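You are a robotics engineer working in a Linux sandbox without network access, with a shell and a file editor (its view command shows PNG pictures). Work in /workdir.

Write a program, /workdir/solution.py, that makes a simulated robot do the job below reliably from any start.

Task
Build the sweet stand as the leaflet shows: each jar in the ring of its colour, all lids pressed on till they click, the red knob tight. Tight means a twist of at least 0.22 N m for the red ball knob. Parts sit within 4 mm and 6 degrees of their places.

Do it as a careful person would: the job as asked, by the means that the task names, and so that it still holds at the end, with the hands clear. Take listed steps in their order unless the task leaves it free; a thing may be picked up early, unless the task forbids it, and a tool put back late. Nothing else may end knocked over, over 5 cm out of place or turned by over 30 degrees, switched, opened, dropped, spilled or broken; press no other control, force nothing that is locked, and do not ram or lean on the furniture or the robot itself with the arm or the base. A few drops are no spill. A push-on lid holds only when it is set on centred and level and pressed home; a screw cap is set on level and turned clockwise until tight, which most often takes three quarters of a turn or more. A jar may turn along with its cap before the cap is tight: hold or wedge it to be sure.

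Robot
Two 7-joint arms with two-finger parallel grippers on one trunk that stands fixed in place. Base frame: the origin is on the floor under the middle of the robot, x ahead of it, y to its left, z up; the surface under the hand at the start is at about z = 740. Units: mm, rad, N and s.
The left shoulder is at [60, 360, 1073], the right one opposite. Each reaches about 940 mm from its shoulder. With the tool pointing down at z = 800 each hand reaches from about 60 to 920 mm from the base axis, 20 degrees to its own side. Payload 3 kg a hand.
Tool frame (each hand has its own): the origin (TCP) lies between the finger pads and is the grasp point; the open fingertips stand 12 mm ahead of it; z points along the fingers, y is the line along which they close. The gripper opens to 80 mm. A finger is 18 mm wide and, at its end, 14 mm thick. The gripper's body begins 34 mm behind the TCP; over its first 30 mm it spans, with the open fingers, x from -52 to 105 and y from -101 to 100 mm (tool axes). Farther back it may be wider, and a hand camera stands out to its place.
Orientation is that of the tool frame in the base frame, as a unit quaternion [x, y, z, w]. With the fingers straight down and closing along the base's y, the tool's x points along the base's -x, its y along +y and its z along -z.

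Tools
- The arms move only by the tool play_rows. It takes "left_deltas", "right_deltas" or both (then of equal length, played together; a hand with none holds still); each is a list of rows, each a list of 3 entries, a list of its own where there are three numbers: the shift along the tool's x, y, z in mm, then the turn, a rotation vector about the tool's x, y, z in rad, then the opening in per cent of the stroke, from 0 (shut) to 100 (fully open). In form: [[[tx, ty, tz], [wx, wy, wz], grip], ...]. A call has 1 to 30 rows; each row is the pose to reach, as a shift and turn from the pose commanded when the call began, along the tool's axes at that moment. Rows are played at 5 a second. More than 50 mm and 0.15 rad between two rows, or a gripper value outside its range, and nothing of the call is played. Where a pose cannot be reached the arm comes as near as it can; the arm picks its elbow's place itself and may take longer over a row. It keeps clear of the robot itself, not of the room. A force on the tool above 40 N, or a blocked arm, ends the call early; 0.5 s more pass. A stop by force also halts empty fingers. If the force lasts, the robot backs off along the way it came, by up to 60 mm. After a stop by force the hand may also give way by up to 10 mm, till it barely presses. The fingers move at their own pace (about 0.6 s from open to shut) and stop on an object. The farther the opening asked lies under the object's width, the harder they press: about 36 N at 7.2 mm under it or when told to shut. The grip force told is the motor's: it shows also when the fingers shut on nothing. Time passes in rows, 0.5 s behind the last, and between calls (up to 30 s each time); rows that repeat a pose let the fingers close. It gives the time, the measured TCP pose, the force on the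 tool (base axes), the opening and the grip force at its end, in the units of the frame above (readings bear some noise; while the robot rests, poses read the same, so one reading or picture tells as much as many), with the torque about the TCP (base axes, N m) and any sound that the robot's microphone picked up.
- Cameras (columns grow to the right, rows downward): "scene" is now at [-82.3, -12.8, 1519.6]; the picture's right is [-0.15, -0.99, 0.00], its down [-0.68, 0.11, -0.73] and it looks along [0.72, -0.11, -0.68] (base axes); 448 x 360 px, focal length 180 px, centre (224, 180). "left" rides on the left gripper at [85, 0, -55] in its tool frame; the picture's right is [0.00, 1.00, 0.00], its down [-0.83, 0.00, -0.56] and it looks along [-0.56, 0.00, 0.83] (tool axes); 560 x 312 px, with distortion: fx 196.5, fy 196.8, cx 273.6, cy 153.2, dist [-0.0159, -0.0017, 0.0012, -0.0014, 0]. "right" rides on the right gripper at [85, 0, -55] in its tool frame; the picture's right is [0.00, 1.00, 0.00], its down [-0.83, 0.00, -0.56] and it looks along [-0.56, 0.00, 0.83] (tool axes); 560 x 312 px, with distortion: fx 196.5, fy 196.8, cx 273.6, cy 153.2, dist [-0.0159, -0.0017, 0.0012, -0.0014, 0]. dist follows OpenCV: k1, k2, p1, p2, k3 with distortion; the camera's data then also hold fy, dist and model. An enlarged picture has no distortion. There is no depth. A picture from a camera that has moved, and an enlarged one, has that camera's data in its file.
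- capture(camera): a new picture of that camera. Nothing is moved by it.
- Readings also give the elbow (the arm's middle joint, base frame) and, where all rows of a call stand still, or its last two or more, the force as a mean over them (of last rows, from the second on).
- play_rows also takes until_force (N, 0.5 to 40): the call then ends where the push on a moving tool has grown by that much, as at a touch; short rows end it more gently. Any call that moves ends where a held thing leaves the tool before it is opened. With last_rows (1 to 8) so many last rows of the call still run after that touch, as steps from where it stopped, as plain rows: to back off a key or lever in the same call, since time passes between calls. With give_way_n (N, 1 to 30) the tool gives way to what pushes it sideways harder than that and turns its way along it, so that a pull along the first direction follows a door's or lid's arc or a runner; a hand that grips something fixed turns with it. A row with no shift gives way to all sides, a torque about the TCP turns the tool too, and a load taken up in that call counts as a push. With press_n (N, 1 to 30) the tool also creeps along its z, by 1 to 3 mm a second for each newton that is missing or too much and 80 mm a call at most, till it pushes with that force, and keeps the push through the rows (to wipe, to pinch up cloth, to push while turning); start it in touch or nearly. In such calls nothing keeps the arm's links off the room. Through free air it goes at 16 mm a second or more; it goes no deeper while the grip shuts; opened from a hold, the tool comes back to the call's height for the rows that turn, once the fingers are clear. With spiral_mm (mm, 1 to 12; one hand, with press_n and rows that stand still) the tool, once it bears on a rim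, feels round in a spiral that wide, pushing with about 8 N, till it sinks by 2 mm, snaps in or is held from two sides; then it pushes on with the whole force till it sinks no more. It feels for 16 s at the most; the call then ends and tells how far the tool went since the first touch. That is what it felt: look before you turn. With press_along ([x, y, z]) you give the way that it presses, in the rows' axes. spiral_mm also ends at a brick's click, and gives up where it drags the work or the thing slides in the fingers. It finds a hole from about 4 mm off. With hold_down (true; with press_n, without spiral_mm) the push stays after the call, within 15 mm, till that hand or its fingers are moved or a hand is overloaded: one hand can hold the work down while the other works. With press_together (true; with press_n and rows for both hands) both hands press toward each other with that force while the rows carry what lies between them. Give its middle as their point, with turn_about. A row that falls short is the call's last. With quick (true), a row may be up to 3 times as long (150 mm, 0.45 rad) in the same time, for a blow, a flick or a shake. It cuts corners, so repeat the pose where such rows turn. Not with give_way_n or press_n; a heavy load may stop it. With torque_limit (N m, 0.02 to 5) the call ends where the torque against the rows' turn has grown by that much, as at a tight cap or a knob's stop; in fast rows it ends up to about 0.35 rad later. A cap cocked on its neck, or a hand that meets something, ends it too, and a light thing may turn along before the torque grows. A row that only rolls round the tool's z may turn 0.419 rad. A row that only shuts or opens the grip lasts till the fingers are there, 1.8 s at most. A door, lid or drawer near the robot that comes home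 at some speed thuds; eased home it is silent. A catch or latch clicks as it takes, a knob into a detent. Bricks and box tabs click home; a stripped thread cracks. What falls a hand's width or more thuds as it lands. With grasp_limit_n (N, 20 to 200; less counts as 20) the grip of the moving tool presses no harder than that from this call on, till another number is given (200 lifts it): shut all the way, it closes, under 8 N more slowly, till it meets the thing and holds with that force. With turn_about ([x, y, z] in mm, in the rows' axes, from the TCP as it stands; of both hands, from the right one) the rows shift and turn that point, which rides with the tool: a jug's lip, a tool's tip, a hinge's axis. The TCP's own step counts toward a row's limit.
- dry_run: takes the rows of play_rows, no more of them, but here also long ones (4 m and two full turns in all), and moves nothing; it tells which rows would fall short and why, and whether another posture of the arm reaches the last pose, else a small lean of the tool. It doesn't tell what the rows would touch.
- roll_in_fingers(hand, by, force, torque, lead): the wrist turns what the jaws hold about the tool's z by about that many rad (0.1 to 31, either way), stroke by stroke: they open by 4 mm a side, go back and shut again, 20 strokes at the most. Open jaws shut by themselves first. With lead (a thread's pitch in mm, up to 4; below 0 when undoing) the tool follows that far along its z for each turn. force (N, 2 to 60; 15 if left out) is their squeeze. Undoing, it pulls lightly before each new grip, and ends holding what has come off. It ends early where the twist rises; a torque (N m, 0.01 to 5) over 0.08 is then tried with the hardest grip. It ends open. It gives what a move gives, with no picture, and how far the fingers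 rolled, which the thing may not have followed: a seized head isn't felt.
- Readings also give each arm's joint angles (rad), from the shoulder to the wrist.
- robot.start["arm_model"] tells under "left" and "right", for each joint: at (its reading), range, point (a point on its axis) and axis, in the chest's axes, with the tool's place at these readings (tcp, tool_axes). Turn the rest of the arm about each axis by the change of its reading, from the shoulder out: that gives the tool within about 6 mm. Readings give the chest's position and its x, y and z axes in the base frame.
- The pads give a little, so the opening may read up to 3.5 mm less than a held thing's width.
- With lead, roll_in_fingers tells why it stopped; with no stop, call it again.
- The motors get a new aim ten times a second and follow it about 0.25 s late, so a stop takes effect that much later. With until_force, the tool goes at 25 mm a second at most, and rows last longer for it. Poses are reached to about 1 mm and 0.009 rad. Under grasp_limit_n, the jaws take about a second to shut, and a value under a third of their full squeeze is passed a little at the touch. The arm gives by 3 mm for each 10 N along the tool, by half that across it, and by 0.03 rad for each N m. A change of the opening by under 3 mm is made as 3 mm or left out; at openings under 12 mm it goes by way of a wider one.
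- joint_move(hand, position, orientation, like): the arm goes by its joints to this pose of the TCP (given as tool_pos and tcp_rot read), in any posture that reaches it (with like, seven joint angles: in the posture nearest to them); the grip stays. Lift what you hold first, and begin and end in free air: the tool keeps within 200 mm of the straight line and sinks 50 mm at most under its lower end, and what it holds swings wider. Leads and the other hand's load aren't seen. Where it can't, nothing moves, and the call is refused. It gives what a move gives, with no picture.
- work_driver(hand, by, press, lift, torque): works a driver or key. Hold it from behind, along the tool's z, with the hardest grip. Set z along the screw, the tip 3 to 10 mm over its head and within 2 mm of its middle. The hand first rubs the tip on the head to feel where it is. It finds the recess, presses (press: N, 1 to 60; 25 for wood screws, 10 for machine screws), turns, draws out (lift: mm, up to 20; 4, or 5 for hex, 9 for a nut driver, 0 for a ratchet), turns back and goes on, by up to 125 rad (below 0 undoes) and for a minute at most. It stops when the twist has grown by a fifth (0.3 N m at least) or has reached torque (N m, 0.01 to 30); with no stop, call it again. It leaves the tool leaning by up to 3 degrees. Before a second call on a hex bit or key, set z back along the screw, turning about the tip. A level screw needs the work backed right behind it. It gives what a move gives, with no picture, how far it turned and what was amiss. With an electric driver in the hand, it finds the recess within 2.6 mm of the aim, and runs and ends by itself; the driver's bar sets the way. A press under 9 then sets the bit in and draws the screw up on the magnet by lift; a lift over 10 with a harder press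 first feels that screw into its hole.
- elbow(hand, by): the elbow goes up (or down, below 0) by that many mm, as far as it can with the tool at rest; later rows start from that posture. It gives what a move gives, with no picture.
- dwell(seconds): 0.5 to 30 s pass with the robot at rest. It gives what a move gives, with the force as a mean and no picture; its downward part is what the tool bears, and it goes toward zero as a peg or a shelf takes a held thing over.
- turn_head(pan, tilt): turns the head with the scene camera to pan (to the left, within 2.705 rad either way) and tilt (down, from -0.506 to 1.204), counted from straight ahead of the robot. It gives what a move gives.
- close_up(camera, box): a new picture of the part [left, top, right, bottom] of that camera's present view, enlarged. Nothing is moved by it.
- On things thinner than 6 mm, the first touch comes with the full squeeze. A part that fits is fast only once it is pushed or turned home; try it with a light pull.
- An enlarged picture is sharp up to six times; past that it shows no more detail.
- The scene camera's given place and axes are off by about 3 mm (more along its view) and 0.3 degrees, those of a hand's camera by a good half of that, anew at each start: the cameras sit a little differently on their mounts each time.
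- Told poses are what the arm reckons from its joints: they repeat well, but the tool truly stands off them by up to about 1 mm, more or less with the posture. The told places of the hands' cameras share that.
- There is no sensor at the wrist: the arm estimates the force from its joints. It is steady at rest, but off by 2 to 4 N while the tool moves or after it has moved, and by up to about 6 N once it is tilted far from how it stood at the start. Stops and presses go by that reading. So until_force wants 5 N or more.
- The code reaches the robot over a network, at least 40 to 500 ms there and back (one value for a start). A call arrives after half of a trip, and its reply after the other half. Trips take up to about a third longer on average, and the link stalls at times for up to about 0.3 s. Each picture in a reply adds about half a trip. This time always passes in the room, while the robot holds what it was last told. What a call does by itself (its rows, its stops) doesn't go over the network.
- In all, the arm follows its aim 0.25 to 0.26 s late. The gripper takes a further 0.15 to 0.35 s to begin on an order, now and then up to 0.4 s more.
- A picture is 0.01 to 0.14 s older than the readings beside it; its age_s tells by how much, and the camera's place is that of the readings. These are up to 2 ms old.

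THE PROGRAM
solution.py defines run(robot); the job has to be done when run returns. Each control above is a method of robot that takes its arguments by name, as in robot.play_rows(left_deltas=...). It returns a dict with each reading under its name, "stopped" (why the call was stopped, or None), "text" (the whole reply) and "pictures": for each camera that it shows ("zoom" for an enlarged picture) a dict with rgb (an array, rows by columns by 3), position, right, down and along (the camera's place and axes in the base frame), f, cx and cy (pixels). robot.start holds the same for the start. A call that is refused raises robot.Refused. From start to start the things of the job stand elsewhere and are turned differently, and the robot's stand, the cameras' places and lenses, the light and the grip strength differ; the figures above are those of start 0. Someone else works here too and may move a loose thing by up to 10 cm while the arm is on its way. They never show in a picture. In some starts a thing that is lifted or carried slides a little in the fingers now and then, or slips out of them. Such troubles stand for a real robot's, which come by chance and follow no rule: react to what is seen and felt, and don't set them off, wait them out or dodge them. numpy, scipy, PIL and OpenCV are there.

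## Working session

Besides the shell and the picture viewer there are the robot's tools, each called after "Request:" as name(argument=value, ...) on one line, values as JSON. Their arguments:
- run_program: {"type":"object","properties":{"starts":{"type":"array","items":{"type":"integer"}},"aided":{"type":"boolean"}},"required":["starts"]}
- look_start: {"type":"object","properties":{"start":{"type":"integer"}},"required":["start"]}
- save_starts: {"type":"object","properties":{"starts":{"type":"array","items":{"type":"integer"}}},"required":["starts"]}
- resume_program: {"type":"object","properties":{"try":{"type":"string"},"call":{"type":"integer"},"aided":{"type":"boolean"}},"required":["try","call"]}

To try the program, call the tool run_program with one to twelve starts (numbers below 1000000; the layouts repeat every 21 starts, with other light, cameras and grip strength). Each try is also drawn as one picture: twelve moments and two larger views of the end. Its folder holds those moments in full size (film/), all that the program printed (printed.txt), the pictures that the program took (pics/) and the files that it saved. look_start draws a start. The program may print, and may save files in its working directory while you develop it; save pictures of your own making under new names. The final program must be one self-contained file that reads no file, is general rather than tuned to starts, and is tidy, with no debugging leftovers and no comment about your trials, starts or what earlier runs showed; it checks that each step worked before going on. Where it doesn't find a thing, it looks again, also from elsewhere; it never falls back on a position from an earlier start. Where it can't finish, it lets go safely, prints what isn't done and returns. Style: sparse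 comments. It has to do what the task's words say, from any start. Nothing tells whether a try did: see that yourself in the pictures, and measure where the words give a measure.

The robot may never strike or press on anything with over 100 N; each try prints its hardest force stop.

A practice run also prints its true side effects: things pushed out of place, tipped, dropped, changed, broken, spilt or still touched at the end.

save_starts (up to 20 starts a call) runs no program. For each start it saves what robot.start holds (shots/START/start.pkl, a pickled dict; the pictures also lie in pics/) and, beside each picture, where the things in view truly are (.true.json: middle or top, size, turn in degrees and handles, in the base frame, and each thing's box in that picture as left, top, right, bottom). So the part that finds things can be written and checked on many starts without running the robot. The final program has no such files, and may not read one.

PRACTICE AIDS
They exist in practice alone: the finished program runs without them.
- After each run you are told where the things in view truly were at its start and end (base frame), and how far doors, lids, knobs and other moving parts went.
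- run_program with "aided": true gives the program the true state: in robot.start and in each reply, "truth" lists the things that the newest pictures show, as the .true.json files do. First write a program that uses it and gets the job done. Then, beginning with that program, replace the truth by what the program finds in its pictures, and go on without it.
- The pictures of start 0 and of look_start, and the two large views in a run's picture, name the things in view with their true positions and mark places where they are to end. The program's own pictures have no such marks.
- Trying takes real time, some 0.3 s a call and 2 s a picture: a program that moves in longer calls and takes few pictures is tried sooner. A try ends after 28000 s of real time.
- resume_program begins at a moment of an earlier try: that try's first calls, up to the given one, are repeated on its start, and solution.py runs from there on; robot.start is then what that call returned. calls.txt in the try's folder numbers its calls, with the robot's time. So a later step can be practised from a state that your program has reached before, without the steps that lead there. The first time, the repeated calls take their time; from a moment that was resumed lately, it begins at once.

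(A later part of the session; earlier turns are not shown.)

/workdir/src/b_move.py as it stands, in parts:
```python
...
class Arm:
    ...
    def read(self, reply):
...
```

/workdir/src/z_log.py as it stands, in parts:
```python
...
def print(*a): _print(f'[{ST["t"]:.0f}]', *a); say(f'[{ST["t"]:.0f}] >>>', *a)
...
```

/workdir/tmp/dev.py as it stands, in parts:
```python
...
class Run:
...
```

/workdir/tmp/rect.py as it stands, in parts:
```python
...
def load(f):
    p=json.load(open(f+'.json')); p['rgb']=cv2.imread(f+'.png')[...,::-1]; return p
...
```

```bash
cd /workdir; sed -n 331,600p src/f_job.py; cat src/z_log.py; cat build.sh; cat tmp/dev.py tmp/ov.py tmp/flt.py tmp/exp4.py
```

```text
            if sidestep.any():
                arm.slide((start[2] - arm.foot_pos()[2]) * UP)
                arm.jump(start + sidestep - R @ arm.foot, R)
            self.sink(arm, z)
            if self.rests_within(arm, z, slack):
                return
        raise Trouble(f'the {arm.held.name} does not go in')

    def release(self, arm, pos, on_stand=True):
        part = arm.held
        part.pos, part.R, part.on_stand = pos, rot_z(heading(part.R)), on_stand
        arm.hold(None)
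        arm.jaws(arm.opening + 10)

    def free_spots(self, part):
        """Places on and between the trays where the part may stand for a while, the handiest first."""
        left, right = self.trays
        between = Tray((left.middle + right.middle) / 2, 0.0)
        others = np.array(self.cylinders(part) + [*self.obstacles.values()])
        spots = []
        for xy in TopView.CELLS[::10, ::10].reshape(-1, 2):
            depths = np.array([tray.depth(xy) for tray in (left, right, between)])
            room = min(*abs(depths[:2]) + 10, depths.max() + 10, *norm(others[:, :2] - xy) - others[:, 2])
            if room > part.radius + 22:
                spots.append((norm(xy - (600, -40)) - 3 * min(room - part.radius, 60), np.r_[xy, floor_at(xy, self.trays)]))
        chosen = []
        for _, spot in sorted(spots, key=lambda entry: entry[0]):
            if all(norm(spot - other) > 45 for other in chosen):
                chosen.append(spot)
        return chosen[:12]

    def set_down(self, arm, spot, R):
        doubt = 0 if self.look_at_hold(arm) else arm.slack()
        R = self.levelled(arm, R)
        arm.jump(spot + (18 + doubt) * UP - R @ arm.foot, R)
        self.sink(arm, spot[2] - 12)
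        if not self.rests_within(arm, spot[2], 9 + doubt):
            self.obstacles['touched'] = (*spot[:2], 30, TABLE, arm.foot_pos()[2])
            raise Trouble(f'no room for the {arm.held.name}')
        self.release(arm, np.r_[arm.foot_pos()[:2], spot[2]], on_stand=False)
        arm.back_out()

    def put_aside(self, arm):
        part = arm.held
        pitch = np.arctan2(-arm.axes[0, 2], -arm.axes[2, 2])
        grasp = Grasp((PAD - arm.foot) @ arm.axes[:, 2], arm.opening, arm.opening)
        turn = wrap(heading(self.base.R) - heading(attitude(YAWS, pitch + 0 * YAWS) @ arm.axes))
        for spot in self.free_spots(part):
            cost, postures = self.put_stances(arm, part, spot, HOVER)(grasp, pitch)
            i = (cost + (part is self.tier) * 3 * turn ** 2).argmin()
            if np.isfinite(cost[i]):
                stance = Stance(YAWS[i], pitch, postures[i])
                self.come_over(arm, stance)
                return self.set_down(arm, spot, stance.R)
        raise Trouble(f'no place to put the {part.name} down')

    def move_closer(self, part, stances):
        """Stands the part on a spot from which the right arm can fit it; tells whether there was a way."""
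        for spot in self.free_spots(part):
            if self.plan(self.right, part, spot, self.base.R, part.kind.pitches, stances):
                for arm in self.arms if part.pos[1] > -150 else [self.right]:
                    self.call_on(arm)
                    plan = self.plan(arm, part, part.pos, part.R, (0, 10, 20, 30, 40, -20), self.put_stances(arm, part, spot, HOVER))
                    if plan:
                        self.take(arm, part, plan)
                        self.set_down(arm, spot, plan.put.R)
                        return True
                self.call_on(self.right)
        part.misses += 1
        return False

    def fetch(self, candidates, seat, support=None):
        """Carries the first of these parts that the right arm can fit over seat, and gives the tool's axes there."""
        candidates = [part for part in candidates if part.pos is not None]
        if not candidates:
            raise Trouble('a part is missing')
        for attempt in range(2):
            self.call_on(self.right)
            stances = self.put_stances(self.right, candidates[0], seat, candidates[0].kind.rise, support)
            for part in candidates:
                plan = self.plan(self.right, part, part.pos, part.R, part.kind.pitches, stances)
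                if plan:
                    part.seat = seat
                    self.take(self.right, part, plan)
                    return plan.put.R
            if attempt or not any(self.move_closer(part, stances) for part in candidates):
                break
        raise Trouble(f'no way to fetch the {part.name}')

    def free_hands(self):
        for arm in self.arms:
            if arm.held:
                arm.stay()
                arm.back_out()
                self.put_aside(arm)
            elif arm.grip == 0:
                arm.jaws(arm.opening + 12)
            arm.back_out()


class Job(Handling):
    """The steps of the leaflet. Each may be begun again after a setback."""

    def seat_jar(self, jar):
        arm, plate = self.right, self.base if jar.colour in LOWER else self.tier

        def seat():
            return plate.ring(jar.colour)

        if not (jar.on_stand and jar.stands_at(seat())):
            R = self.line_up(self.fetch([jar], seat()), plate, 10, seat, RING_HEIGHT + 6)
            self.enter(arm, R, seat()[2] - 4, 8)
            self.release(arm, seat())
            arm.back_out()
            self.locate(jar, self.look(arm, [jar.pos, jar.pos + 40 * UP], 36), 3)
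        jar.pos, jar.R, jar.fitted = np.r_[jar.pos[:2], seat()[2]], np.eye(3), True

    def close_jar(self, jar):
        arm = self.right

        def seat():
            return jar.pos + LID_SEAT * UP

        if any(lid.fitted and norm(lid.pos - seat()) < 15 for lid in self.lids):
            return
        lids = [lid for lid in self.lids if not lid.fitted and lid.pos is not None]
        lids.sort(key=lambda lid: (not lid.on_stand, -norm(lid.pos - arm.kin.shoulder)))
        R = self.line_up(self.fetch(lids, seat(), jar), jar, 3, seat, 15, LID_SEAT - 15)
        self.enter(arm, R, seat()[2] - 4, 9)
        for force in (20, 26, 30):
            if 'snap' not in arm.heard:
                arm.stay(8, press_n=force, press_along=(-arm.R[2]).tolist())
        if 'snap' not in arm.heard:
            arm.slide(-4 * UP, 0.3, until_force=9)
        if 'snap' not in arm.heard:
            raise Trouble(f'no click from the lid of the {jar.name}')
        arm.slide(0.25 * max(0, arm.force[2]) * UP)
        arm.held.fitted = True
        self.release(arm, seat())
        arm.back_out()

    def place(self, part):
        return self.rod.pos + STACK[part.kind] * UP

    def over_rod(self, part):
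        """Fetches the part and lines it up just over the rod's tip."""
        mark = {SHORT: self.rod, KNOB: self.short}.get(part.kind)

        def tip():
            return np.r_[(mark or self.rod).pos[:2], TABLE + ROD_TOP]

        if not mark and not part.on_stand:
            self.locate(self.rod, self.inspect(self.right, tip()), 5)
        return self.line_up(self.fetch([part], self.place(part)), mark, 4, tip, 6, 25 if mark else 0)

    def in_place(self, part):
        turned = abs(wrap(heading(part.R) - heading(self.base.R))) if part is self.tier else 0
        return part.on_stand and part.stands_at(self.place(part)) and turned < 3.5 * DEG

    def thread(self, part):
        arm, level = self.right, self.place(part)[2]
        if not self.in_place(part):
            self.enter(arm, self.over_rod(part), TABLE + ROD_TOP - 22, 3)
            self.sink(arm, level + 16, 4, 12)
            if self.sink(arm, level - 10) < 4 or not self.rests_within(arm, level, 14):
                raise Trouble(f'the {part.name} does not come to rest at its height')
            self.release(arm, self.place(part))
            arm.back_out()
            self.locate(part, self.inspect(arm, part.pos + part.height * UP, 1140 - level - part.height, 25 + part.radius), 3)
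            if not self.in_place(part):
                raise Trouble(f'the {part.name} is off its place')
        part.pos, part.fitted = np.r_[part.pos[:2], level], True

    def start_knob(self, knob):
        """Turns the knob onto its thread, till it holds against a light pull."""
        if knob.fitted:
            return
        arm = self.right
        self.over_rod(knob)
        start, tip = arm.foot_pos(), TABLE + ROD_TOP
        for sidestep in SIDESTEPS[:1] + SIDESTEPS[7:13]:
            arm.roll(-1.2 - arm.q[6])
            arm.jump(start + sidestep - arm.R @ arm.foot, arm.R)
            if self.sink(arm, tip - 7) > 2:
                arm.roll(2.8, press_n=5)
                low = arm.p[2]
                for _ in range(2):
                    arm.slide(6 * UP, 0.4, until_force=7)
                if arm.p[2] < low + 2:
                    knob.fitted = True
                    self.release(arm, np.r_[self.rod.pos[:2], tip - 2])
                    return arm.back_out()
            arm.slide((start[2] - arm.foot_pos()[2]) * UP)
        raise Trouble('the knob does not take the thread')

    def tighten(self, knob):
        arm, grasp = self.right, KNOB.grasps[0]
        cost, postures = self.put_stances(arm, knob, knob.pos, KNOB.rise)(grasp, 0.0)
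        if np.isinf(cost.min()):
            raise Trouble('the knob is out of reach')
        self.reach_round(arm, knob, Stance(YAWS[cost.argmin()], 0.0, postures[cost.argmin()]), grasp.height + 4, grasp.opening)
        rolled, stops = 0, 0
        for _ in range(6):
            reply = arm.call(self.robot.roll_in_fingers, hand=arm.side, by=20, force=20, torque=TWIST, lead=THREAD_PITCH)
            rolled += reply['fingers rolled']
            stops = stops + 1 if 'rose to the torque' in reply['text'] else 0
            if stops >= (1 if rolled > 20 else 2):
                knob.pos = self.place(knob)
                arm.jaws(grasp.opening)
                return arm.back_out()
        raise Trouble('the knob does not come tight')

    def recover(self):
        self.free_hands()
        self.survey()
        for part in self.parts:
            if part.astray:
                self.search(part)

    def build(self):
        """Works through the steps; tells what is left undone."""
        lower, upper = ([self.jars[colour] for colour in rings] for rings in (LOWER, UPPER))
        stages = [(self.seat_jar, lower[:], 'in its ring'), (self.close_jar, lower, 'closed'),
                  *[(self.thread, [part], 'on the rod') for part in (self.long, self.tier, self.short)],
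                  (self.start_knob, [self.knob], 'on the rod'), (self.tighten, [self.knob], 'tight'),
                  (self.seat_jar, upper[:], 'in its ring'), (self.close_jar, upper, 'closed')]
        for arm in self.arms:
            self.calibrate(arm)
        setbacks, unsure = 0, True
        for step, parts, _ in stages:
            while parts and setbacks < 6:
                try:
                    if unsure:
                        self.recover()
                    unsure = False
                    step(parts[0])
                    parts.pop(0)
                    setbacks = 0
                except Trouble as trouble:
                    print('setback:', trouble)
                    setbacks, unsure = setbacks + 1, True
                    if setbacks % 2 == 0:
                        parts.append(parts.pop(0))
        return [f'the {part.name} is not {state}' for _, parts, state in stages for part in parts]

    def withdraw(self):
        """Clears both hands; what cannot be put aside is lowered where it is."""
        try:
            self.free_hands()
        except Trouble:
            for arm in self.arms:
                if arm.held:
                    arm.way_out = arm.p[2]
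                    self.sink(arm, TABLE - 10, 3, 8)
                    self.release(arm, arm.foot_pos(), on_stand=False)
            self.free_hands()
        for arm in self.arms:
            self.park(arm)


def run(robot):
    job = Job(robot)
    undone = job.build()
    try:
        job.withdraw()
    except Trouble as trouble:
        print('while withdrawing:', trouble)
    print('Not done: ' + '; '.join(undone) if undone else 'The stand is built.')


import pickle, time, sys, traceback
np.set_printoptions(precision=1, suppress=True, linewidth=200)
LOG, ST = [], dict(n=0, truth=[], t=0.0)
OUT = open('log.txt', 'w')
_print = print
def say(*a): _print(*a, file=OUT, flush=True)
def print(*a): _print(f'[{ST["t"]:.0f}]', *a); say(f'[{ST["t"]:.0f}] >>>', *a)
_match, _read, _View, _call = match, Arm.read, View.__init__, Arm.call
def picture(self, arm, box):
    o = self.robot.close_up(camera=arm.side, box=[int(round(e)) for e in box]); ST['n'] += 1
    ST['truth'] = o.get('truth') or []; p = o['pictures']['zoom']
    if 'heard' in o['text']: say('    ! in picture', o['text'])
    LOG.append(dict(k='pic', n=ST['n'], side=arm.side, opening=arm.opening, p=arm.p, R=arm.R, truth=ST['truth'], mount=arm.mount, held=arm.held and arm.held.name, t=ST['t'],
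                    cam={k: v for k, v in p.items() if k != 'rgb'}, by=[f.name for f in traceback.extract_stack()[-7:-1]]))
    return p
Scene.picture = picture
def vinit(self, p, m): _View(self, p, m); self.n = ST['n']
View.__init__ = vinit
def true_of(part, pos):
    key = {'base': 'stand base', 'rod': 'stand base', 'upper tier': 'upper tier', 'long sleeve': 'long', 'short sleeve': 'short', 'lid': 'jar lid', 'knob': 'knob'}.get(part, part.split()[0] + ' sweet')
    c = [t for t in ST['truth'] if key in t['name']]
    if not c: return None
    P = lambda t: np.array([*t['centre'][:2], t['foot_top_z'][0]])
    t = min(c, key=lambda t: norm(P(t) - pos))
    return None if part == 'lid' and norm(P(t) - pos) > 30 else (P(t), t['yaw'] + 90, t['tilt'])
def match(views, outline, pos, R, motions, spans, blockers=()):
    out = _match(views, outline, pos, R, motions, spans, blockers)
    f = sys._getframe(1); by = f.f_code.co_name
    if by == 'fit': by = f.f_back.f_code.co_name
    name = outline.__self__.name if hasattr(outline, '__self__') else outline.__name__
    tr = true_of(name, out[0])
    LOG.append(dict(k='match', by=by, name=name, outline=outline.__name__, ns=[v.n for v in views], pos=pos, R=R, motions=motions, spans=spans, blockers=blockers if by != 'fit_freely' else (), out=tuple(out), true=tr))
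    if by not in ('survey', '<listcomp>', 'fit_freely') and not (by == 'refine' and ST['n'] < 12) or by == 'fit_freely' and out[2] > 0.4:
        e = '' if tr is None else f'err {out[0] - tr[0]} prior {pos - tr[0]}' + (f' yaw {wrap(heading(out[1]) - tr[1] * DEG) / DEG:.1f}' if name in ('base', 'upper tier') else '') + (f' truetilt {tr[2]}' if tr[2] else '')
        say(f'    #{views[0].n} {by} {name} share {out[2]:.2f}{"" if out[3] else " hidden"} moved {out[0] - pos} tilt {tilt(out[1]) / DEG:.1f} {e}')
    return out
def read(self, reply):
    ST['t'] = reply['time']
    x = [l for l in reply['text'].split('\n') if l.startswith('heard') or 'left the tool' in l or 'short' in l or 'limit' in l or 'rolled' in l or 'twist' in l or 'block' in l]
    if x: say('    !', ST['t'], x, reply[self.side + '_tool_pos'], reply[self.side + '_opening'], [f.name for f in traceback.extract_stack()[-7:-2]])
    if any('limit' in l or 'thud' in l or 'crack' in l for l in x): print(x)
    return _read(self, reply)
Arm.read = read
def call(self, tool, **k):
    try: return _call(self, tool, **k)
    except Refusal as e: say('    ! refused', e, self.p, self.q.tolist(), k); raise
Arm.call = call
def traced(cls, name, show):
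    f = getattr(cls, name)
    def g(self, *a, **k):
        t = time.process_time(); r = f(self, *a, **k); say(f'  [{ST["t"]:.0f}] {name}', show(self, a, r), f'cpu {time.process_time() - t:.1f}'); return r
    setattr(cls, name, g)
traced(Handling, 'plan', lambda s, a, r: (a[0].side, a[1].name, a[2].round().tolist(), r and [r[0].height] + [round(x / DEG) for x in (r[1].pitch, r[2].pitch, r[1].yaw, r[2].yaw)]))
traced(Handling, 'take', lambda s, a, r: (a[0].side, a[1].name, a[0].opening))
traced(Handling, 'sink', lambda s, a, r: f'{a[1]:.0f} {r:.1f} force {a[0].force}')
traced(Scene, 'survey', lambda s, a, r: [p.name for p in s.parts if p.pos is None or p.astray])
traced(Scene, 'search', lambda s, a, r: (a[0].name, a[0].pos, tilt(a[0].R) / DEG))
for n in ('seat_jar', 'close_jar', 'thread', 'start_knob', 'tighten'): traced(Job, n, lambda s, a, r: a[0].name + ' DONE')
_run = run
def run(robot):
    try: _run(robot)
    finally: pickle.dump(LOG, open('log.pkl', 'wb')); print('cpu', round(time.process_time()))
#!/bin/sh
cd /workdir
cat src/[a-f]_*.py > solution.py
[ "$1" = log ] && cat src/z_log.py >> solution.py
python3 -c "import ast;ast.parse(open('/workdir/solution.py').read())" && wc solution.py
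import pickle,sys,time,glob
sys.path.insert(0,'/workdir/tmp')
from show import mont
for _f in sorted(glob.glob('/workdir/src/[a-e]_*.py')): exec(compile(open(_f).read(),_f,'exec'))
from scipy.optimize import least_squares
cv2.setNumThreads(1)
np.set_printoptions(precision=2,suppress=True,linewidth=170)
def loadrun(n): return pickle.load(open(f'/workdir/runs/{n}/data.pkl','rb'))
def overlay(pic,view,items,sc=1,blockers=()):
    im=cv2.resize(pic['rgb'],None,fx=sc,fy=sc,interpolation=cv2.INTER_CUBIC)
    im=np.clip(im*min(3,110/np.median(im)),0,255).astype(np.uint8)
    for outline,pos,R in items:
        for u in view.edges(outline,pos,R,blockers)[1]:
            cv2.circle(im,tuple((((u+.5)*sc-.5)*16).round().astype(int).tolist()),12,(0,255,0),-1,cv2.LINE_AA,4)
    return im
def tfind(T,name): return [t for t in T if name in t['name']]
def tpos(t): return np.array([*t['centre'][:2],t['foot_top_z'][0]])
def bundle(pics,things,m0=np.zeros(6),free_f=False,iters=(6,4,3,2.5,2.5),blockers=()):
    """things: list of [outline,pos,yaw]; returns mount, f scale, things"""
    x=np.r_[m0*[1,1,1,1000,1000,1000],0,np.concatenate([np.r_[p,y/DEG] for _,p,y in things])]
    V=[View(p,m0) for p in pics]
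    def setv(x):
        for v,p in zip(V,pics):
            A=np.array([p[k] for k in ('right','down','along')]).T
            v.eye=p['position']+A@x[:3]; v.axes=A@Rotation.from_rotvec(x[3:6]/1000).as_matrix(); v.f=p['f']*(1+x[6]/1000)
    for reach in iters:
        setv(x); obs=[]
        for v in V:
            for k,(o,_,_) in enumerate(things):
                pos,R=x[7+4*k:10+4*k],rot_z(x[10+4*k]*DEG)
                P,u,n,mix=v.edges(o,pos,R,blockers)
                if len(P)<10: continue
                off,sure=v.offsets(u,n,mix,reach); obs.append((v,k,(P-pos)@R,u+off[:,None]*n,n,np.sqrt(sure)))
        def res(x):
            setv(x)
            return np.concatenate([((v.project(x[7+4*k:10+4*k]+L@rot_z(x[10+4*k]*DEG).T)-u)*n).sum(1)*w for v,k,L,u,n,w in obs]+[x[:3]/5,x[3:6]/5,[x[6]*(.1 if free_f else 100)]])
        r=least_squares(res,x,loss='cauchy',f_scale=.2*reach); x=r.x
    return x,np.median(abs(r.fun))

def mounts(D):
    out={}
    for d in D:
        if d['label']=='open': out[d['side']]=mount_from(d['pic'])[0]
    return out
class Run:
    def __init__(s,n):
        s.name=n; s.log=pickle.load(open(f'/workdir/runs/{n}/log.pkl','rb')); s.pics={d['n']:d for d in s.log if d['k']=='pic'}
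        s.files=sorted(glob.glob(f'/workdir/runs/{n}/pics/*zoom.png'),key=lambda f:int(f.split('/')[-1].split('_')[0])); s.files=s.files[len(s.files)-len(s.pics):] if len(s.files)>len(s.pics) else s.files
        s.matches=[d for d in s.log if d['k']=='match' and d['by'] not in('refine','mount_from')]
    def pic(s,n): return dict(s.pics[n]['cam'],rgb=cv2.imread(s.files[n-1])[...,::-1].copy())
    def view(s,n):
        d=s.pics[n]; v=View(s.pic(n),d['mount']); v.cover_hand(d['opening']); return v
def part_of(name):
    k={'base':BASE,'upper tier':TIER,'long sleeve':LONG,'short sleeve':SHORT,'lid':LID,'knob':KNOB,'rod':ROD}.get(name,JAR)
    return Part(name,k,name.split()[0] if k is JAR else None)
exec(open('/workdir/tmp/dev.py').read())
# usage: ov.py run mode(true|out) ncols n...
r=Run(sys.argv[1]); ims=[]; ls=[]
for n in map(int,sys.argv[4:]):
    v=r.view(n); pic=r.pic(n); im=np.clip(pic['rgb']*min(3,110/np.median(pic['rgb'])),0,255).astype(np.uint8)
    for m in r.matches:
        if m['ns']==[n] and sys.argv[2]!='none':
            o=part_of(m['name']).outline if m['outline']=='outline' else globals()[m['outline']]
            pos,R=(m['true'][0],rot_z(m['true'][1]*DEG)) if sys.argv[2]=='true' and m['true'] else m['out'][:2]
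            for u in v.edges(o,pos,R,m['blockers'])[1]: cv2.circle(im,tuple((u*16).round().astype(int).tolist()),14,(0,255,0),-1,cv2.LINE_AA,4)
    ims.append(im); ls.append(n)
mont(ims,int(sys.argv[3]),'/workdir/tmp/m.png',ls)
"""flt.py run... : the notable lines of log.txt"""
import sys,re,numpy as np
for run in sys.argv[1:]:
    print('==',run); last=None
    L=open(f'/workdir/runs/{run}/log.txt').read().split('\n')
    groups={}
    for i,l in enumerate(L):
        m=re.match(r'\s+#(\d+) (\S+) (.*) share ([\d.]+)( hidden)? moved \[(.*?)\] tilt ([\d.]+) ?(err \[(.*?)\] prior \[(.*?)\])?(.*)',l)
        if m:
            n,by,name,share=int(m[1]),m[2],m[3],float(m[4]); v=lambda s:np.array(s.split(),float)
            if by=='check_hold':
                groups.setdefault(n,[]).append((share,l,m))
                if re.match(rf'\s+#{n} check_hold',L[i+1]): continue
                g=groups[n]; best=g[0]
                for e in g[1:]:
                    if e[0]>max(best[0]+.1,.55): best=e
                if best is not g[0] or best[0]<0.6 or best[2][9] and (np.abs(v(best[2][9]))>[2,2,2.5]).any() or float(best[2][7])>2.5: print(best[1][:170],'| try',g.index(best),[e[0] for e in g])
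            elif by=='fit_freely': pass
            elif share<0.55 or m[9] and (np.abs(v(m[9]))>2.2).any() or np.abs(v(m[6])).max()>3.5: print(l[:170])
        elif '>>>' in l or 'search' in l or 'survey' in l or (l.strip().startswith('!') and not l.count("['heard: snap']")): print(l[:230])
        elif "plan ('left'" in l: print(l[:120])

def _run(robot):
    job = Job(robot)
    for arm in job.arms: job.calibrate(arm)
    job.recover()
    lids = sorted(job.lids, key=lambda l: l.pos[0])
    jars = sorted(job.jars.values(), key=lambda j: j.pos[0])
    todo = [(jars[0], 0, 80), (jars[2], 0, 75), (job.short, 0, 75), (job.knob, 0, 75), (job.long, 0, 60), (lids[0], -25, 85), (lids[1], -25, 100), (lids[2], -25, 60)]
    dropped = []
    for part, p0, p1 in todo:
        try:
            arm = job.left if part.pos[1] > -100 else job.right
            job.call_on(arm)
            spots = [s for s in job.free_spots(part)]
            if part in jars[2:3]: spots = [np.array([700, 360., 740])] + spots
            if part is lids[2]: spots = [np.array([720, -700., 740])] + spots
            for spot in spots:
                plan = job.plan(arm, part, part.pos, part.R, (p0, p0 + 10, p0 + 20, p0 + 30), job.put_stances(arm, part, spot, HOVER))
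                if plan: break
            job.take(arm, part, plan)
            best = None
            for z in range(25, 160, 8):
                cost, qs = arm.approaches(spot + z * UP, p1 * DEG, 40, 1, job.space(arm, part))
                low = (attitude(YAWS, p1 * DEG + 0 * YAWS) @ (arm.load[:, :3] - PAD).T)[:, 2].min() - 7
                if np.isfinite(cost.min()) and z + low > 6:
                    cost += job.rng.random(len(cost)) * .3
                    best = cost.argmin(); break
            held = arm.held; arm.held = None; arm.load = arm.load; part.pos = None
            arm.travel(qs[best], job.space(arm))
            arm.hold(None); arm.jaws(arm.opening + 25); arm.stay(10)
            arm.way_out = arm.p[2] + 90; arm.back_out()
            job.obstacles[len(dropped)] = (*spot[:2], 45, 740, 795)
            dropped.append((part, spot)); say('dropped', part.name, spot, z, YAWS[best] / DEG)
        except Exception as e:
            print('skip', part.name, repr(e)); arm.hold(None)
    job.overview(0)
    seen = {}
    for d in LOG:
        if d['k'] == 'pic' and d['n'] > ST['n'] - 9:
            for t in d['truth']: seen[t['name'], round(t['centre'][0] / 9), round(t['centre'][1] / 9)] = t
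    for t in seen.values():
        if t['tilt'] > 5: print(t['name'], t['centre'], t['tilt'], t['yaw'], t['foot_top_z'])
    for part, spot in dropped:
        arm = job.left if spot[1] > 50 else job.right
        for az in (180, 70, -70):
            try: job.inspect(arm, spot + 15 * UP, 230, 100, polar(70, az, 0))
            except Trouble as e: print(e)
    for arm in job.arms: job.park(arm)
```

```bash
cd /workdir; ls runs | tr '\n' ' '; echo; for f in runs/01[0-9]_*/printed.txt; do grep -H -i -E "slip|not done|built" $f | cut -c1-200; done | head -70
```

```text
002_start1 003_start0 004_start0 005_start7 006_start0 007_start0 008_start0 009_start0 010_start1 010_start10 010_start2 010_start4 010_start7 010_start9 011_start0 012_start0 012_start1 012_start2 012_start4 012_start7 012_start9 013_start7 014_start7 015_start7 016_start0 016_start2 016_start4 016_start7 017_start0 018_start0 018_start2 018_start4 018_start7 019_start0 019_start1 019_start3 019_start5 019_start6 019_start8 020_start3 020_start7 
runs/011_start0/printed.txt:not done: no room for the upper tier
runs/012_start0/printed.txt:not done: no way to fetch the part
runs/012_start1/printed.txt:not done: no way to fetch the part
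runs/012_start4/printed.txt:the blue jar slipped out
runs/012_start4/printed.txt:the long sleeve slipped out
runs/012_start4/printed.txt:not done: no way to fetch the part
runs/012_start9/printed.txt:not done: no way to fetch the part
runs/017_start0/printed.txt:[553] setback: the upper tier slipped out
runs/018_start0/printed.txt:[590] setback: the upper tier slipped out
runs/018_start0/printed.txt:[784] Not done: the short sleeve is not on the rod; the knob is not on the rod; the knob is not tight; the purple jar is not in its ring; the white jar is not in its ring; 
runs/018_start2/printed.txt:[1179] The stand is built.
runs/018_start4/printed.txt:[1376] The stand is built.
runs/018_start7/printed.txt:[1093] The stand is built.
runs/019_start0/printed.txt:[1252] The stand is built.
runs/019_start1/printed.txt:[1488] The stand is built.
runs/019_start3/printed.txt:[1277] The stand is built.
runs/019_start5/printed.txt:[1281] setback: the white jar slipped out
runs/019_start5/printed.txt:[1878] Not done: the white jar is not in its ring; the purple jar is not closed; the white jar is not closed; the pink jar is not closed
runs/019_start6/printed.txt:[323] setback: the lid slipped out
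runs/019_start6/printed.txt:[1749] Not done: the pink jar is not closed
runs/019_start8/printed.txt:[1328] Not done: the knob is not on the rod; the knob is not tight; the purple jar is not in its ring; the white jar is not in its ring; the pink jar is not in its ring; th
```

```bash
cd /workdir; for s in 3 7; do echo == $s; cat runs/020_start$s/printed.txt | cut -c1-220; ls runs/020_start$s runs/020_start$s/film | tr '\n' ' '; done
```

```text
== 3
[194] skip knob TypeError('cannot unpack non-iterable NoneType object')
[344] ['heard: thud']
[422] orange sweet jar [636.0, -60.0, 766.0] 90 -93.0 [735.0, 798.0]
[422] purple sweet jar [720.0, 369.0, 767.0] 90 -65.0 [730.0, 804.0]
[422] long spacer sleeve [639.0, -108.0, 750.0] 90 112.0 [736.0, 764.0]
[422] short spacer sleeve [603.0, 0.0, 754.0] 90 80.0 [740.0, 768.0]
[422] jar lid [627.0, -286.0, 755.0] 141 53.0 [726.0, 783.0]
[485] cpu 151
runs/020_start3: calls.txt film film.png log.pkl log.txt pics printed.txt solution.py  runs/020_start3/film: 00_0s.png 01_21s.png 02_54s.png 03_74s.png 04_104s.png 05_138s.png 06_167s.png 07_239s.png 08_282s.png 09_339s.png 10_422s.png 11_485s.png == 7
[395] ['heard: thud']
[412] skip lid Trouble('the lid is not where it was')
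[449] yellow sweet jar [618.0, -76.0, 767.0] 90 101.0 [730.0, 804.0]
[449] orange sweet jar [719.0, 365.0, 767.0] 90 105.0 [729.0, 805.0]
[449] long spacer sleeve [838.0, 80.0, 759.0] 94 -157.0 [741.0, 777.0]
[449] short spacer sleeve [615.0, 0.0, 754.0] 90 -85.0 [741.0, 767.0]
[449] jar lid [615.0, -304.0, 755.0] 141 106.0 [724.0, 785.0]
[527] cpu 104
runs/020_start7: calls.txt film film.png log.pkl log.txt pics printed.txt solution.py  runs/020_start7/film: 00_0s.png 01_28s.png 02_63s.png 03_96s.png 04_123s.png 05_146s.png 06_196s.png 07_235s.png 08_294s.png 09_371s.png 10_438s.png 11_527s.png 
```

```bash
cd /workdir; export OPENBLAS_NUM_THREADS=1; cat > tmp/v1.py <<'E'
exec(open('/workdir/tmp/dev.py').read())
r=Run(sys.argv[1]); N=len(r.pics); print(N)
for n in range(N-32,N+1): print(n, r.pics[n]['by'][-3:], r.pics[n]['side'], r.pics[n]['cam']['position'].round())
E
python3 tmp/v1.py 020_start3; cat tmp/show.py; grep -E "dropped|plan" runs/020_start3/log.txt | cut -c1-150 | head -50
```

```text
55
23 ['take', 'reach_round', 'look'] right [ 567. -490.  879.]
24 ['take', 'reach_round', 'look'] right [ 576. -581.  947.]
25 ['take', 'reach_round', 'look'] right [ 576. -581.  879.]
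26 ['run', '_run', 'overview'] left [ 660.  330. 1180.]
27 ['run', '_run', 'overview'] left [ 820.  231. 1180.]
28 ['run', '_run', 'overview'] left [ 661.  120. 1179.]
29 ['run', '_run', 'overview'] left [ 810.   30. 1180.]
30 ['run', '_run', 'overview'] right [ 661. -559. 1180.]
31 ['run', '_run', 'overview'] right [ 821. -440. 1179.]
32 ['run', '_run', 'overview'] right [ 661. -310. 1180.]
33 ['run', '_run', 'overview'] right [ 800. -130. 1180.]
34 ['run', '_run', 'overview'] right [ 640.  -50. 1180.]
35 ['_run', 'inspect', 'look'] right [550. -80. 985.]
36 ['_run', 'inspect', 'look'] right [644. -14. 986.]
37 ['_run', 'inspect', 'look'] right [ 645. -147.  986.]
38 ['_run', 'inspect', 'look'] left [631. 360. 984.]
39 ['_run', 'inspect', 'look'] left [724. 426. 985.]
40 ['_run', 'inspect', 'look'] left [723. 294. 985.]
41 ['_run', 'inspect', 'look'] right [530.  -0. 989.]
42 ['_run', 'inspect', 'look'] right [624.  66. 989.]
43 ['_run', 'inspect', 'look'] right [624. -65. 989.]
44 ['_run', 'inspect', 'look'] right [ 530. -160.  985.]
45 ['_run', 'inspect', 'look'] right [625. -94. 986.]
46 ['_run', 'inspect', 'look'] right [ 624. -226.  985.]
47 ['_run', 'inspect', 'look'] right [ 530. -260.  985.]
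48 ['_run', 'inspect', 'look'] right [ 624. -193.  984.]
49 ['_run', 'inspect', 'look'] right [ 624. -325.  985.]
50 ['_run', 'inspect', 'look'] right [ 572. -539.  989.]
51 ['_run', 'inspect', 'look'] right [ 665. -474.  990.]
52 ['_run', 'inspect', 'look'] right [ 665. -605.  988.]
53 ['_run', 'inspect', 'look'] right [ 652. -699.  985.]
54 ['_run', 'inspect', 'look'] right [ 746. -632.  985.]
55 ['_run', 'inspect', 'look'] right [ 745. -765.  985.]
import pickle,sys,cv2,numpy as np
def mont(ims,n,out,labels=None):
    ims=[np.ascontiguousarray(i) for i in ims]
    if labels:
        for i,l in zip(ims,labels): cv2.putText(i,str(l),(4,14),0,0.45,(0,255,0),1)
    H=max(i.shape[0] for i in ims);W=max(i.shape[1] for i in ims)
    ims=[cv2.copyMakeBorder(i,0,H-i.shape[0],0,W-i.shape[1],0) for i in ims]
    while len(ims)%n: ims.append(np.zeros_like(ims[0]))
    cv2.imwrite(out,np.vstack([np.hstack(ims[i:i+n]) for i in range(0,len(ims),n)])[...,::-1])
if __name__=='__main__':
    ims=[];ls=[]
    for f in sys.argv[3:]:
        for k,d in enumerate(pickle.load(open(f'/workdir/runs/{f}/data.pkl','rb'))):
            if any(d['label'].startswith(a) for a in sys.argv[2].split(',')): ims.append(d['pic']['rgb'].copy()); ls.append(f'{f} {k} {d["label"]}')
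    mont(ims,int(sys.argv[1]),'/workdir/tmp/m.png',ls)
  [56] plan ('left', 'orange jar', [607.0, 6.0, 744.0], [69, 0, 0, -55, -35]) cpu 2.9
dropped orange jar [620. -80. 740.] 97 -5.0
  [106] plan ('left', 'purple jar', [616.0, 158.0, 744.0], [69, 0, 0, -55, -5]) cpu 3.2
dropped purple jar [700. 360. 740.] 89 25.0
  [150] plan ('left', 'short sleeve', [796.0, 177.0, 744.0], [37, 0, 0, -170, -55]) cpu 5.8
dropped short sleeve [600.   0. 744.] 89 -10.0
  [194] plan ('left', 'knob', [814.0, 15.0, 744.0], None) cpu 11.4
  [194] plan ('left', 'knob', [814.0, 15.0, 744.0], None) cpu 5.3
  [194] plan ('left', 'knob', [814.0, 15.0, 744.0], None) cpu 5.2
  [194] plan ('left', 'knob', [814.0, 15.0, 744.0], None) cpu 4.7
  [194] plan ('left', 'knob', [814.0, 15.0, 744.0], None) cpu 6.3
  [194] plan ('left', 'knob', [814.0, 15.0, 744.0], None) cpu 7.4
  [194] plan ('left', 'knob', [814.0, 15.0, 744.0], None) cpu 6.4
  [194] plan ('left', 'knob', [814.0, 15.0, 744.0], None) cpu 6.4
  [194] plan ('left', 'long sleeve', [838.0, 221.0, 744.0], [113, 0, 0, 0, -45]) cpu 2.9
dropped long sleeve [ 600. -160.  740.] 73 29.999999999999996
  [267] plan ('right', 'lid', [555.0, -249.0, 740.0], None) cpu 2.8
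  [267] plan ('right', 'lid', [555.0, -249.0, 740.0], None) cpu 2.4
  [267] plan ('right', 'lid', [555.0, -249.0, 740.0], [20.5, -25, -25, -105, -120]) cpu 2.1
dropped lid [ 600. -260.  740.] 105 135.0
  [308] plan ('right', 'lid', [588.0, -536.0, 744.0], None) cpu 2.6
  [308] plan ('right', 'lid', [588.0, -536.0, 744.0], None) cpu 2.4
  [308] plan ('right', 'lid', [588.0, -536.0, 744.0], [20.5, -25, -25, -65, -15]) cpu 3.2
dropped lid [ 640. -540.  744.] 121 25.0
  [349] plan ('right', 'lid', [593.0, -628.0, 744.0], [20.5, -25, -25, -70, 45]) cpu 2.2
dropped lid [ 720. -700.  740.] 65 25.0
```

View /workdir/runs/020_start3/film.png

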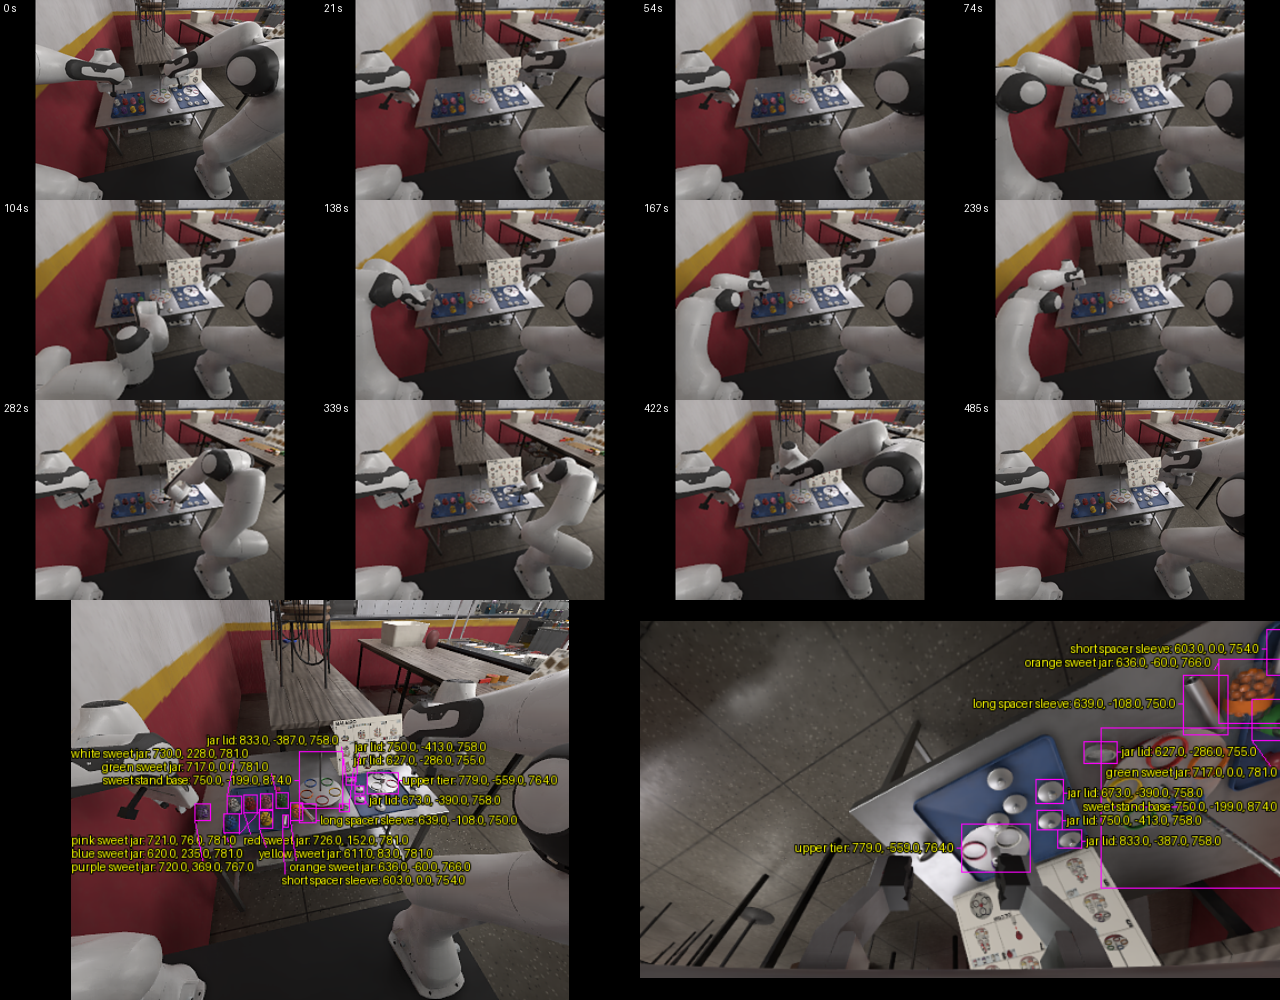

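```bash
cd /workdir; export OPENBLAS_NUM_THREADS=1; python3 tmp/ov.py 020_start3 none 3 35 36 37 38 39 40 41 42 43 47 48 49; python3 -c "
import cv2; im=cv2.imread('/workdir/tmp/m.png'); print(im.shape)"
```

```text
(1248, 1680, 3)
```

View /workdir/tmp/m.png

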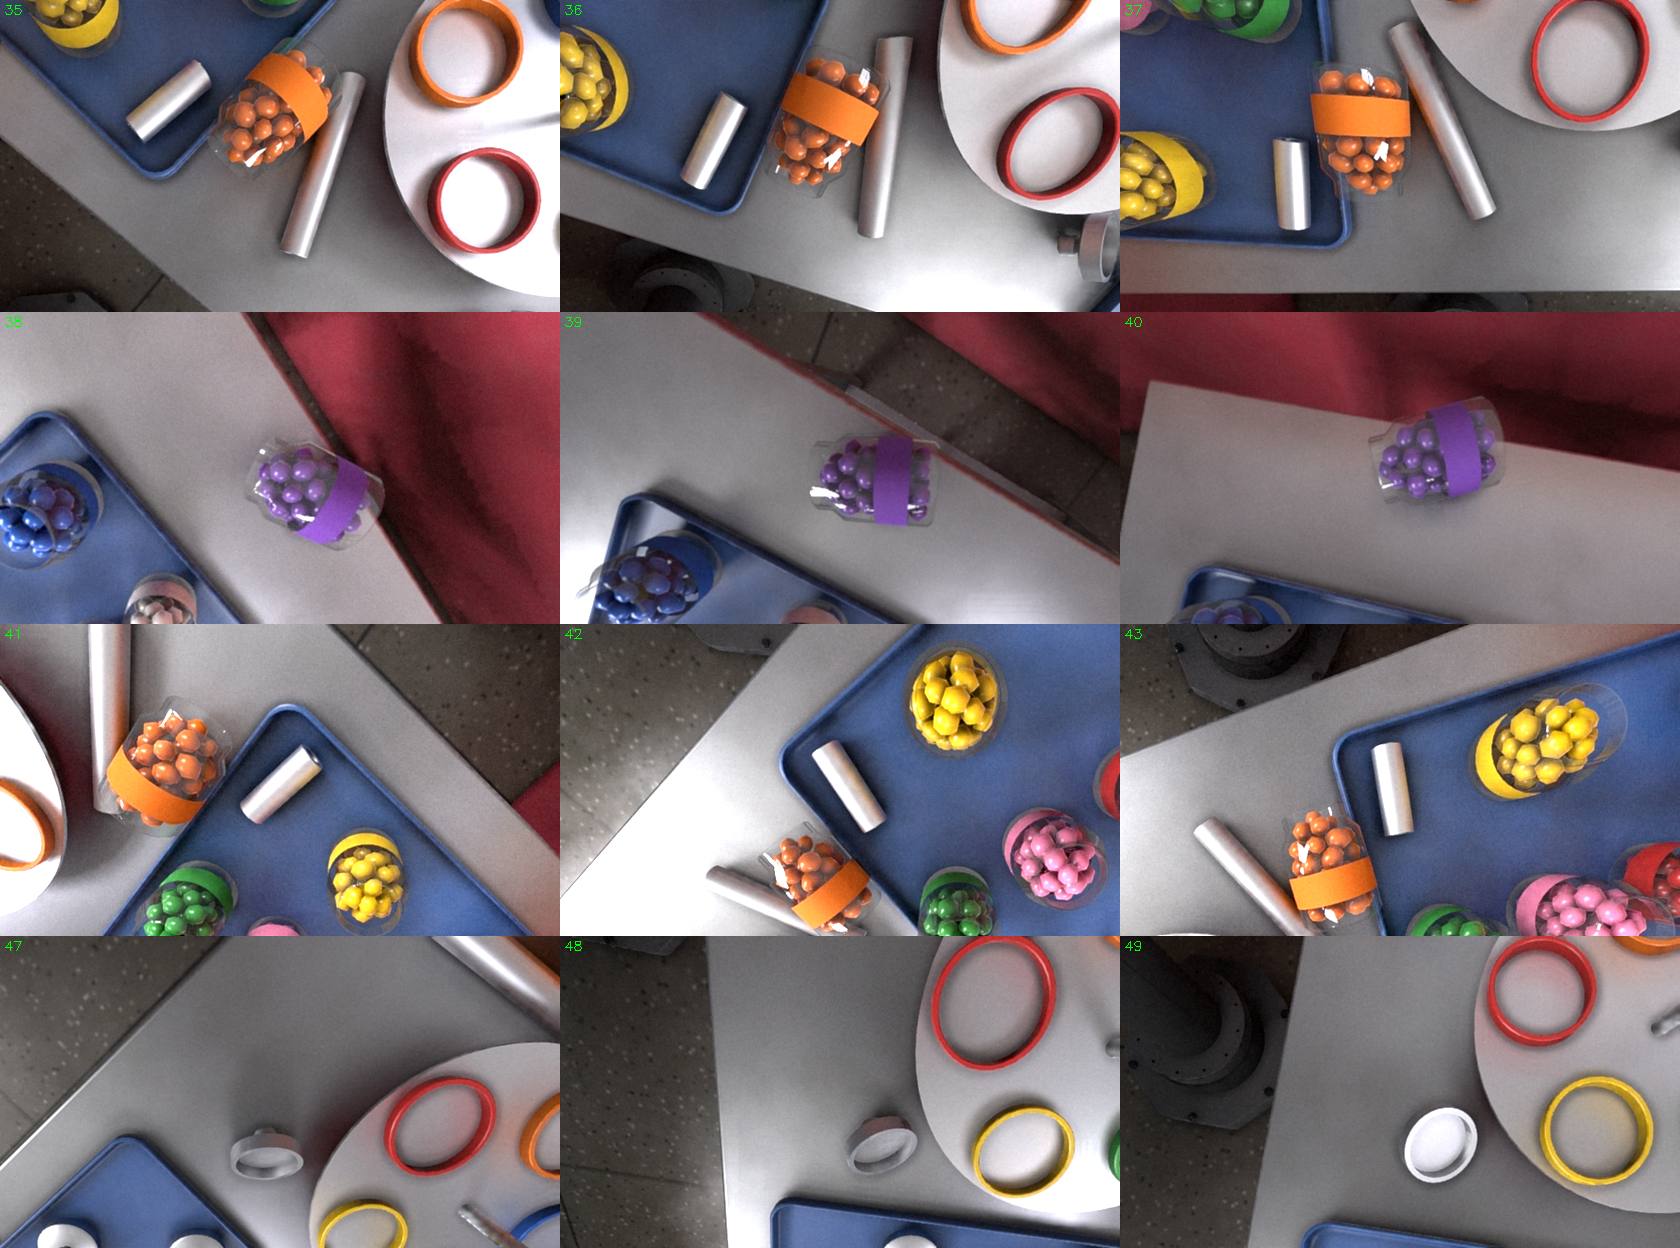

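```bash
cd /workdir; ls tmp | tr '\n' ' '; ls shots/3 shots/3/pics; python3 - <<'E'
import json
d=json.load(open('/workdir/shots/3/pics/000_scene.true.json'))
print(type(d)); 
for t in (d if isinstance(d,list) else d['things'])[:40]: print(t)
E
```

```text
bias.py c006.npy cal.py cal2.py cal3.py cal4.py col.py dev.py ed.py exp4.py far.py flt.py geo.py m.png m1.png m2.png mock.py mont.py ov.py pt.py reach.py rect.py ref.pkl ref0.pkl ref1.pkl rep.py rep2.py rep3.py sheet.py sheet_left.png sheet_right.png sheet_scene.png show.py slides.py src_v1 src_v2 t1.py t2.py t3.py t4.py t5.py t6.py t7.py t8.py thr.py v1.py v2.py shots/3:
pics
start.pkl

shots/3/pics:
000_left.json
000_left.png
000_left.true.json
000_right.json
000_right.png
000_right.true.json
000_scene.json
000_scene.png
000_scene.true.json
<class 'dict'>
{'name': 'sweet stand base', 'centre': [750.0, -199.0, 874.0], 'size': [224.0, 224.0, 269.0], 'yaw': -95.0, 'tilt': 0, 'foot_top_z': [740.0, 1009.0], 'box': [205, 136, 244, 187]}
{'name': 'red sweet jar', 'centre': [726.0, 152.0, 781.0], 'size': [54.0, 54.0, 75.0], 'yaw': 104.0, 'tilt': 0, 'foot_top_z': [744.0, 819.0], 'box': [155, 175, 167, 191]}
{'name': 'yellow sweet jar', 'centre': [611.0, 83.0, 781.0], 'size': [54.0, 54.0, 75.0], 'yaw': 23.0, 'tilt': 0, 'foot_top_z': [744.0, 819.0], 'box': [169, 189, 181, 205]}
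{'name': 'green sweet jar', 'centre': [717.0, 0.0, 781.0], 'size': [54.0, 54.0, 75.0], 'yaw': 9.0, 'tilt': 0, 'foot_top_z': [744.0, 819.0], 'box': [184, 174, 195, 187]}
{'name': 'blue sweet jar', 'centre': [620.0, 235.0, 781.0], 'size': [54.0, 54.0, 75.0], 'yaw': 9.0, 'tilt': 0, 'foot_top_z': [744.0, 819.0], 'box': [137, 192, 151, 209]}
{'name': 'orange sweet jar', 'centre': [607.0, 7.0, 781.0], 'size': [54.0, 54.0, 75.0], 'yaw': 85.0, 'tilt': 0, 'foot_top_z': [744.0, 819.0], 'box': [184, 187, 196, 203]}
{'name': 'pink sweet jar', 'centre': [721.0, 76.0, 781.0], 'size': [54.0, 54.0, 75.0], 'yaw': -178.0, 'tilt': 0, 'foot_top_z': [744.0, 819.0], 'box': [170, 175, 181, 189]}
{'name': 'purple sweet jar', 'centre': [616.0, 159.0, 781.0], 'size': [54.0, 54.0, 75.0], 'yaw': -116.0, 'tilt': 0, 'foot_top_z': [744.0, 819.0], 'box': [153, 191, 166, 206]}
{'name': 'white sweet jar', 'centre': [730.0, 228.0, 781.0], 'size': [54.0, 54.0, 75.0], 'yaw': 172.0, 'tilt': 0, 'foot_top_z': [744.0, 819.0], 'box': [140, 178, 153, 191]}
{'name': 'long spacer sleeve', 'centre': [840.0, 221.0, 806.0], 'size': [20.0, 20.0, 125.0], 'yaw': -3.0, 'tilt': 0, 'foot_top_z': [744.0, 869.0], 'box': [144, 163, 152, 177]}
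{'name': 'short spacer sleeve', 'centre': [797.0, 178.0, 774.0], 'size': [20.0, 20.0, 60.0], 'yaw': -121.0, 'tilt': 0, 'foot_top_z': [744.0, 804.0], 'box': [154, 170, 159, 179]}
{'name': 'upper tier', 'centre': [779.0, -559.0, 764.0], 'size': [172.0, 172.0, 40.0], 'yaw': -89.0, 'tilt': 0, 'foot_top_z': [744.0, 784.0], 'box': [266, 155, 294, 174]}
{'name': 'jar lid', 'centre': [555.0, -249.0, 754.0], 'size': [51.0, 51.0, 28.0], 'yaw': 142.0, 'tilt': 0, 'foot_top_z': [740.0, 768.0], 'box': [237, 195, 247, 204]}
{'name': 'jar lid', 'centre': [673.0, -390.0, 758.0], 'size': [51.0, 51.0, 28.0], 'yaw': 1.0, 'tilt': 0, 'foot_top_z': [744.0, 772.0], 'box': [255, 176, 264, 183]}
{'name': 'jar lid', 'centre': [750.0, -413.0, 758.0], 'size': [51.0, 51.0, 28.0], 'yaw': -83.0, 'tilt': 0, 'foot_top_z': [744.0, 772.0], 'box': [255, 167, 263, 174]}
{'name': 'jar lid', 'centre': [833.0, -387.0, 758.0], 'size': [51.0, 51.0, 28.0], 'yaw': 1.0, 'tilt': 0, 'foot_top_z': [744.0, 772.0], 'box': [247, 159, 255, 166]}
```

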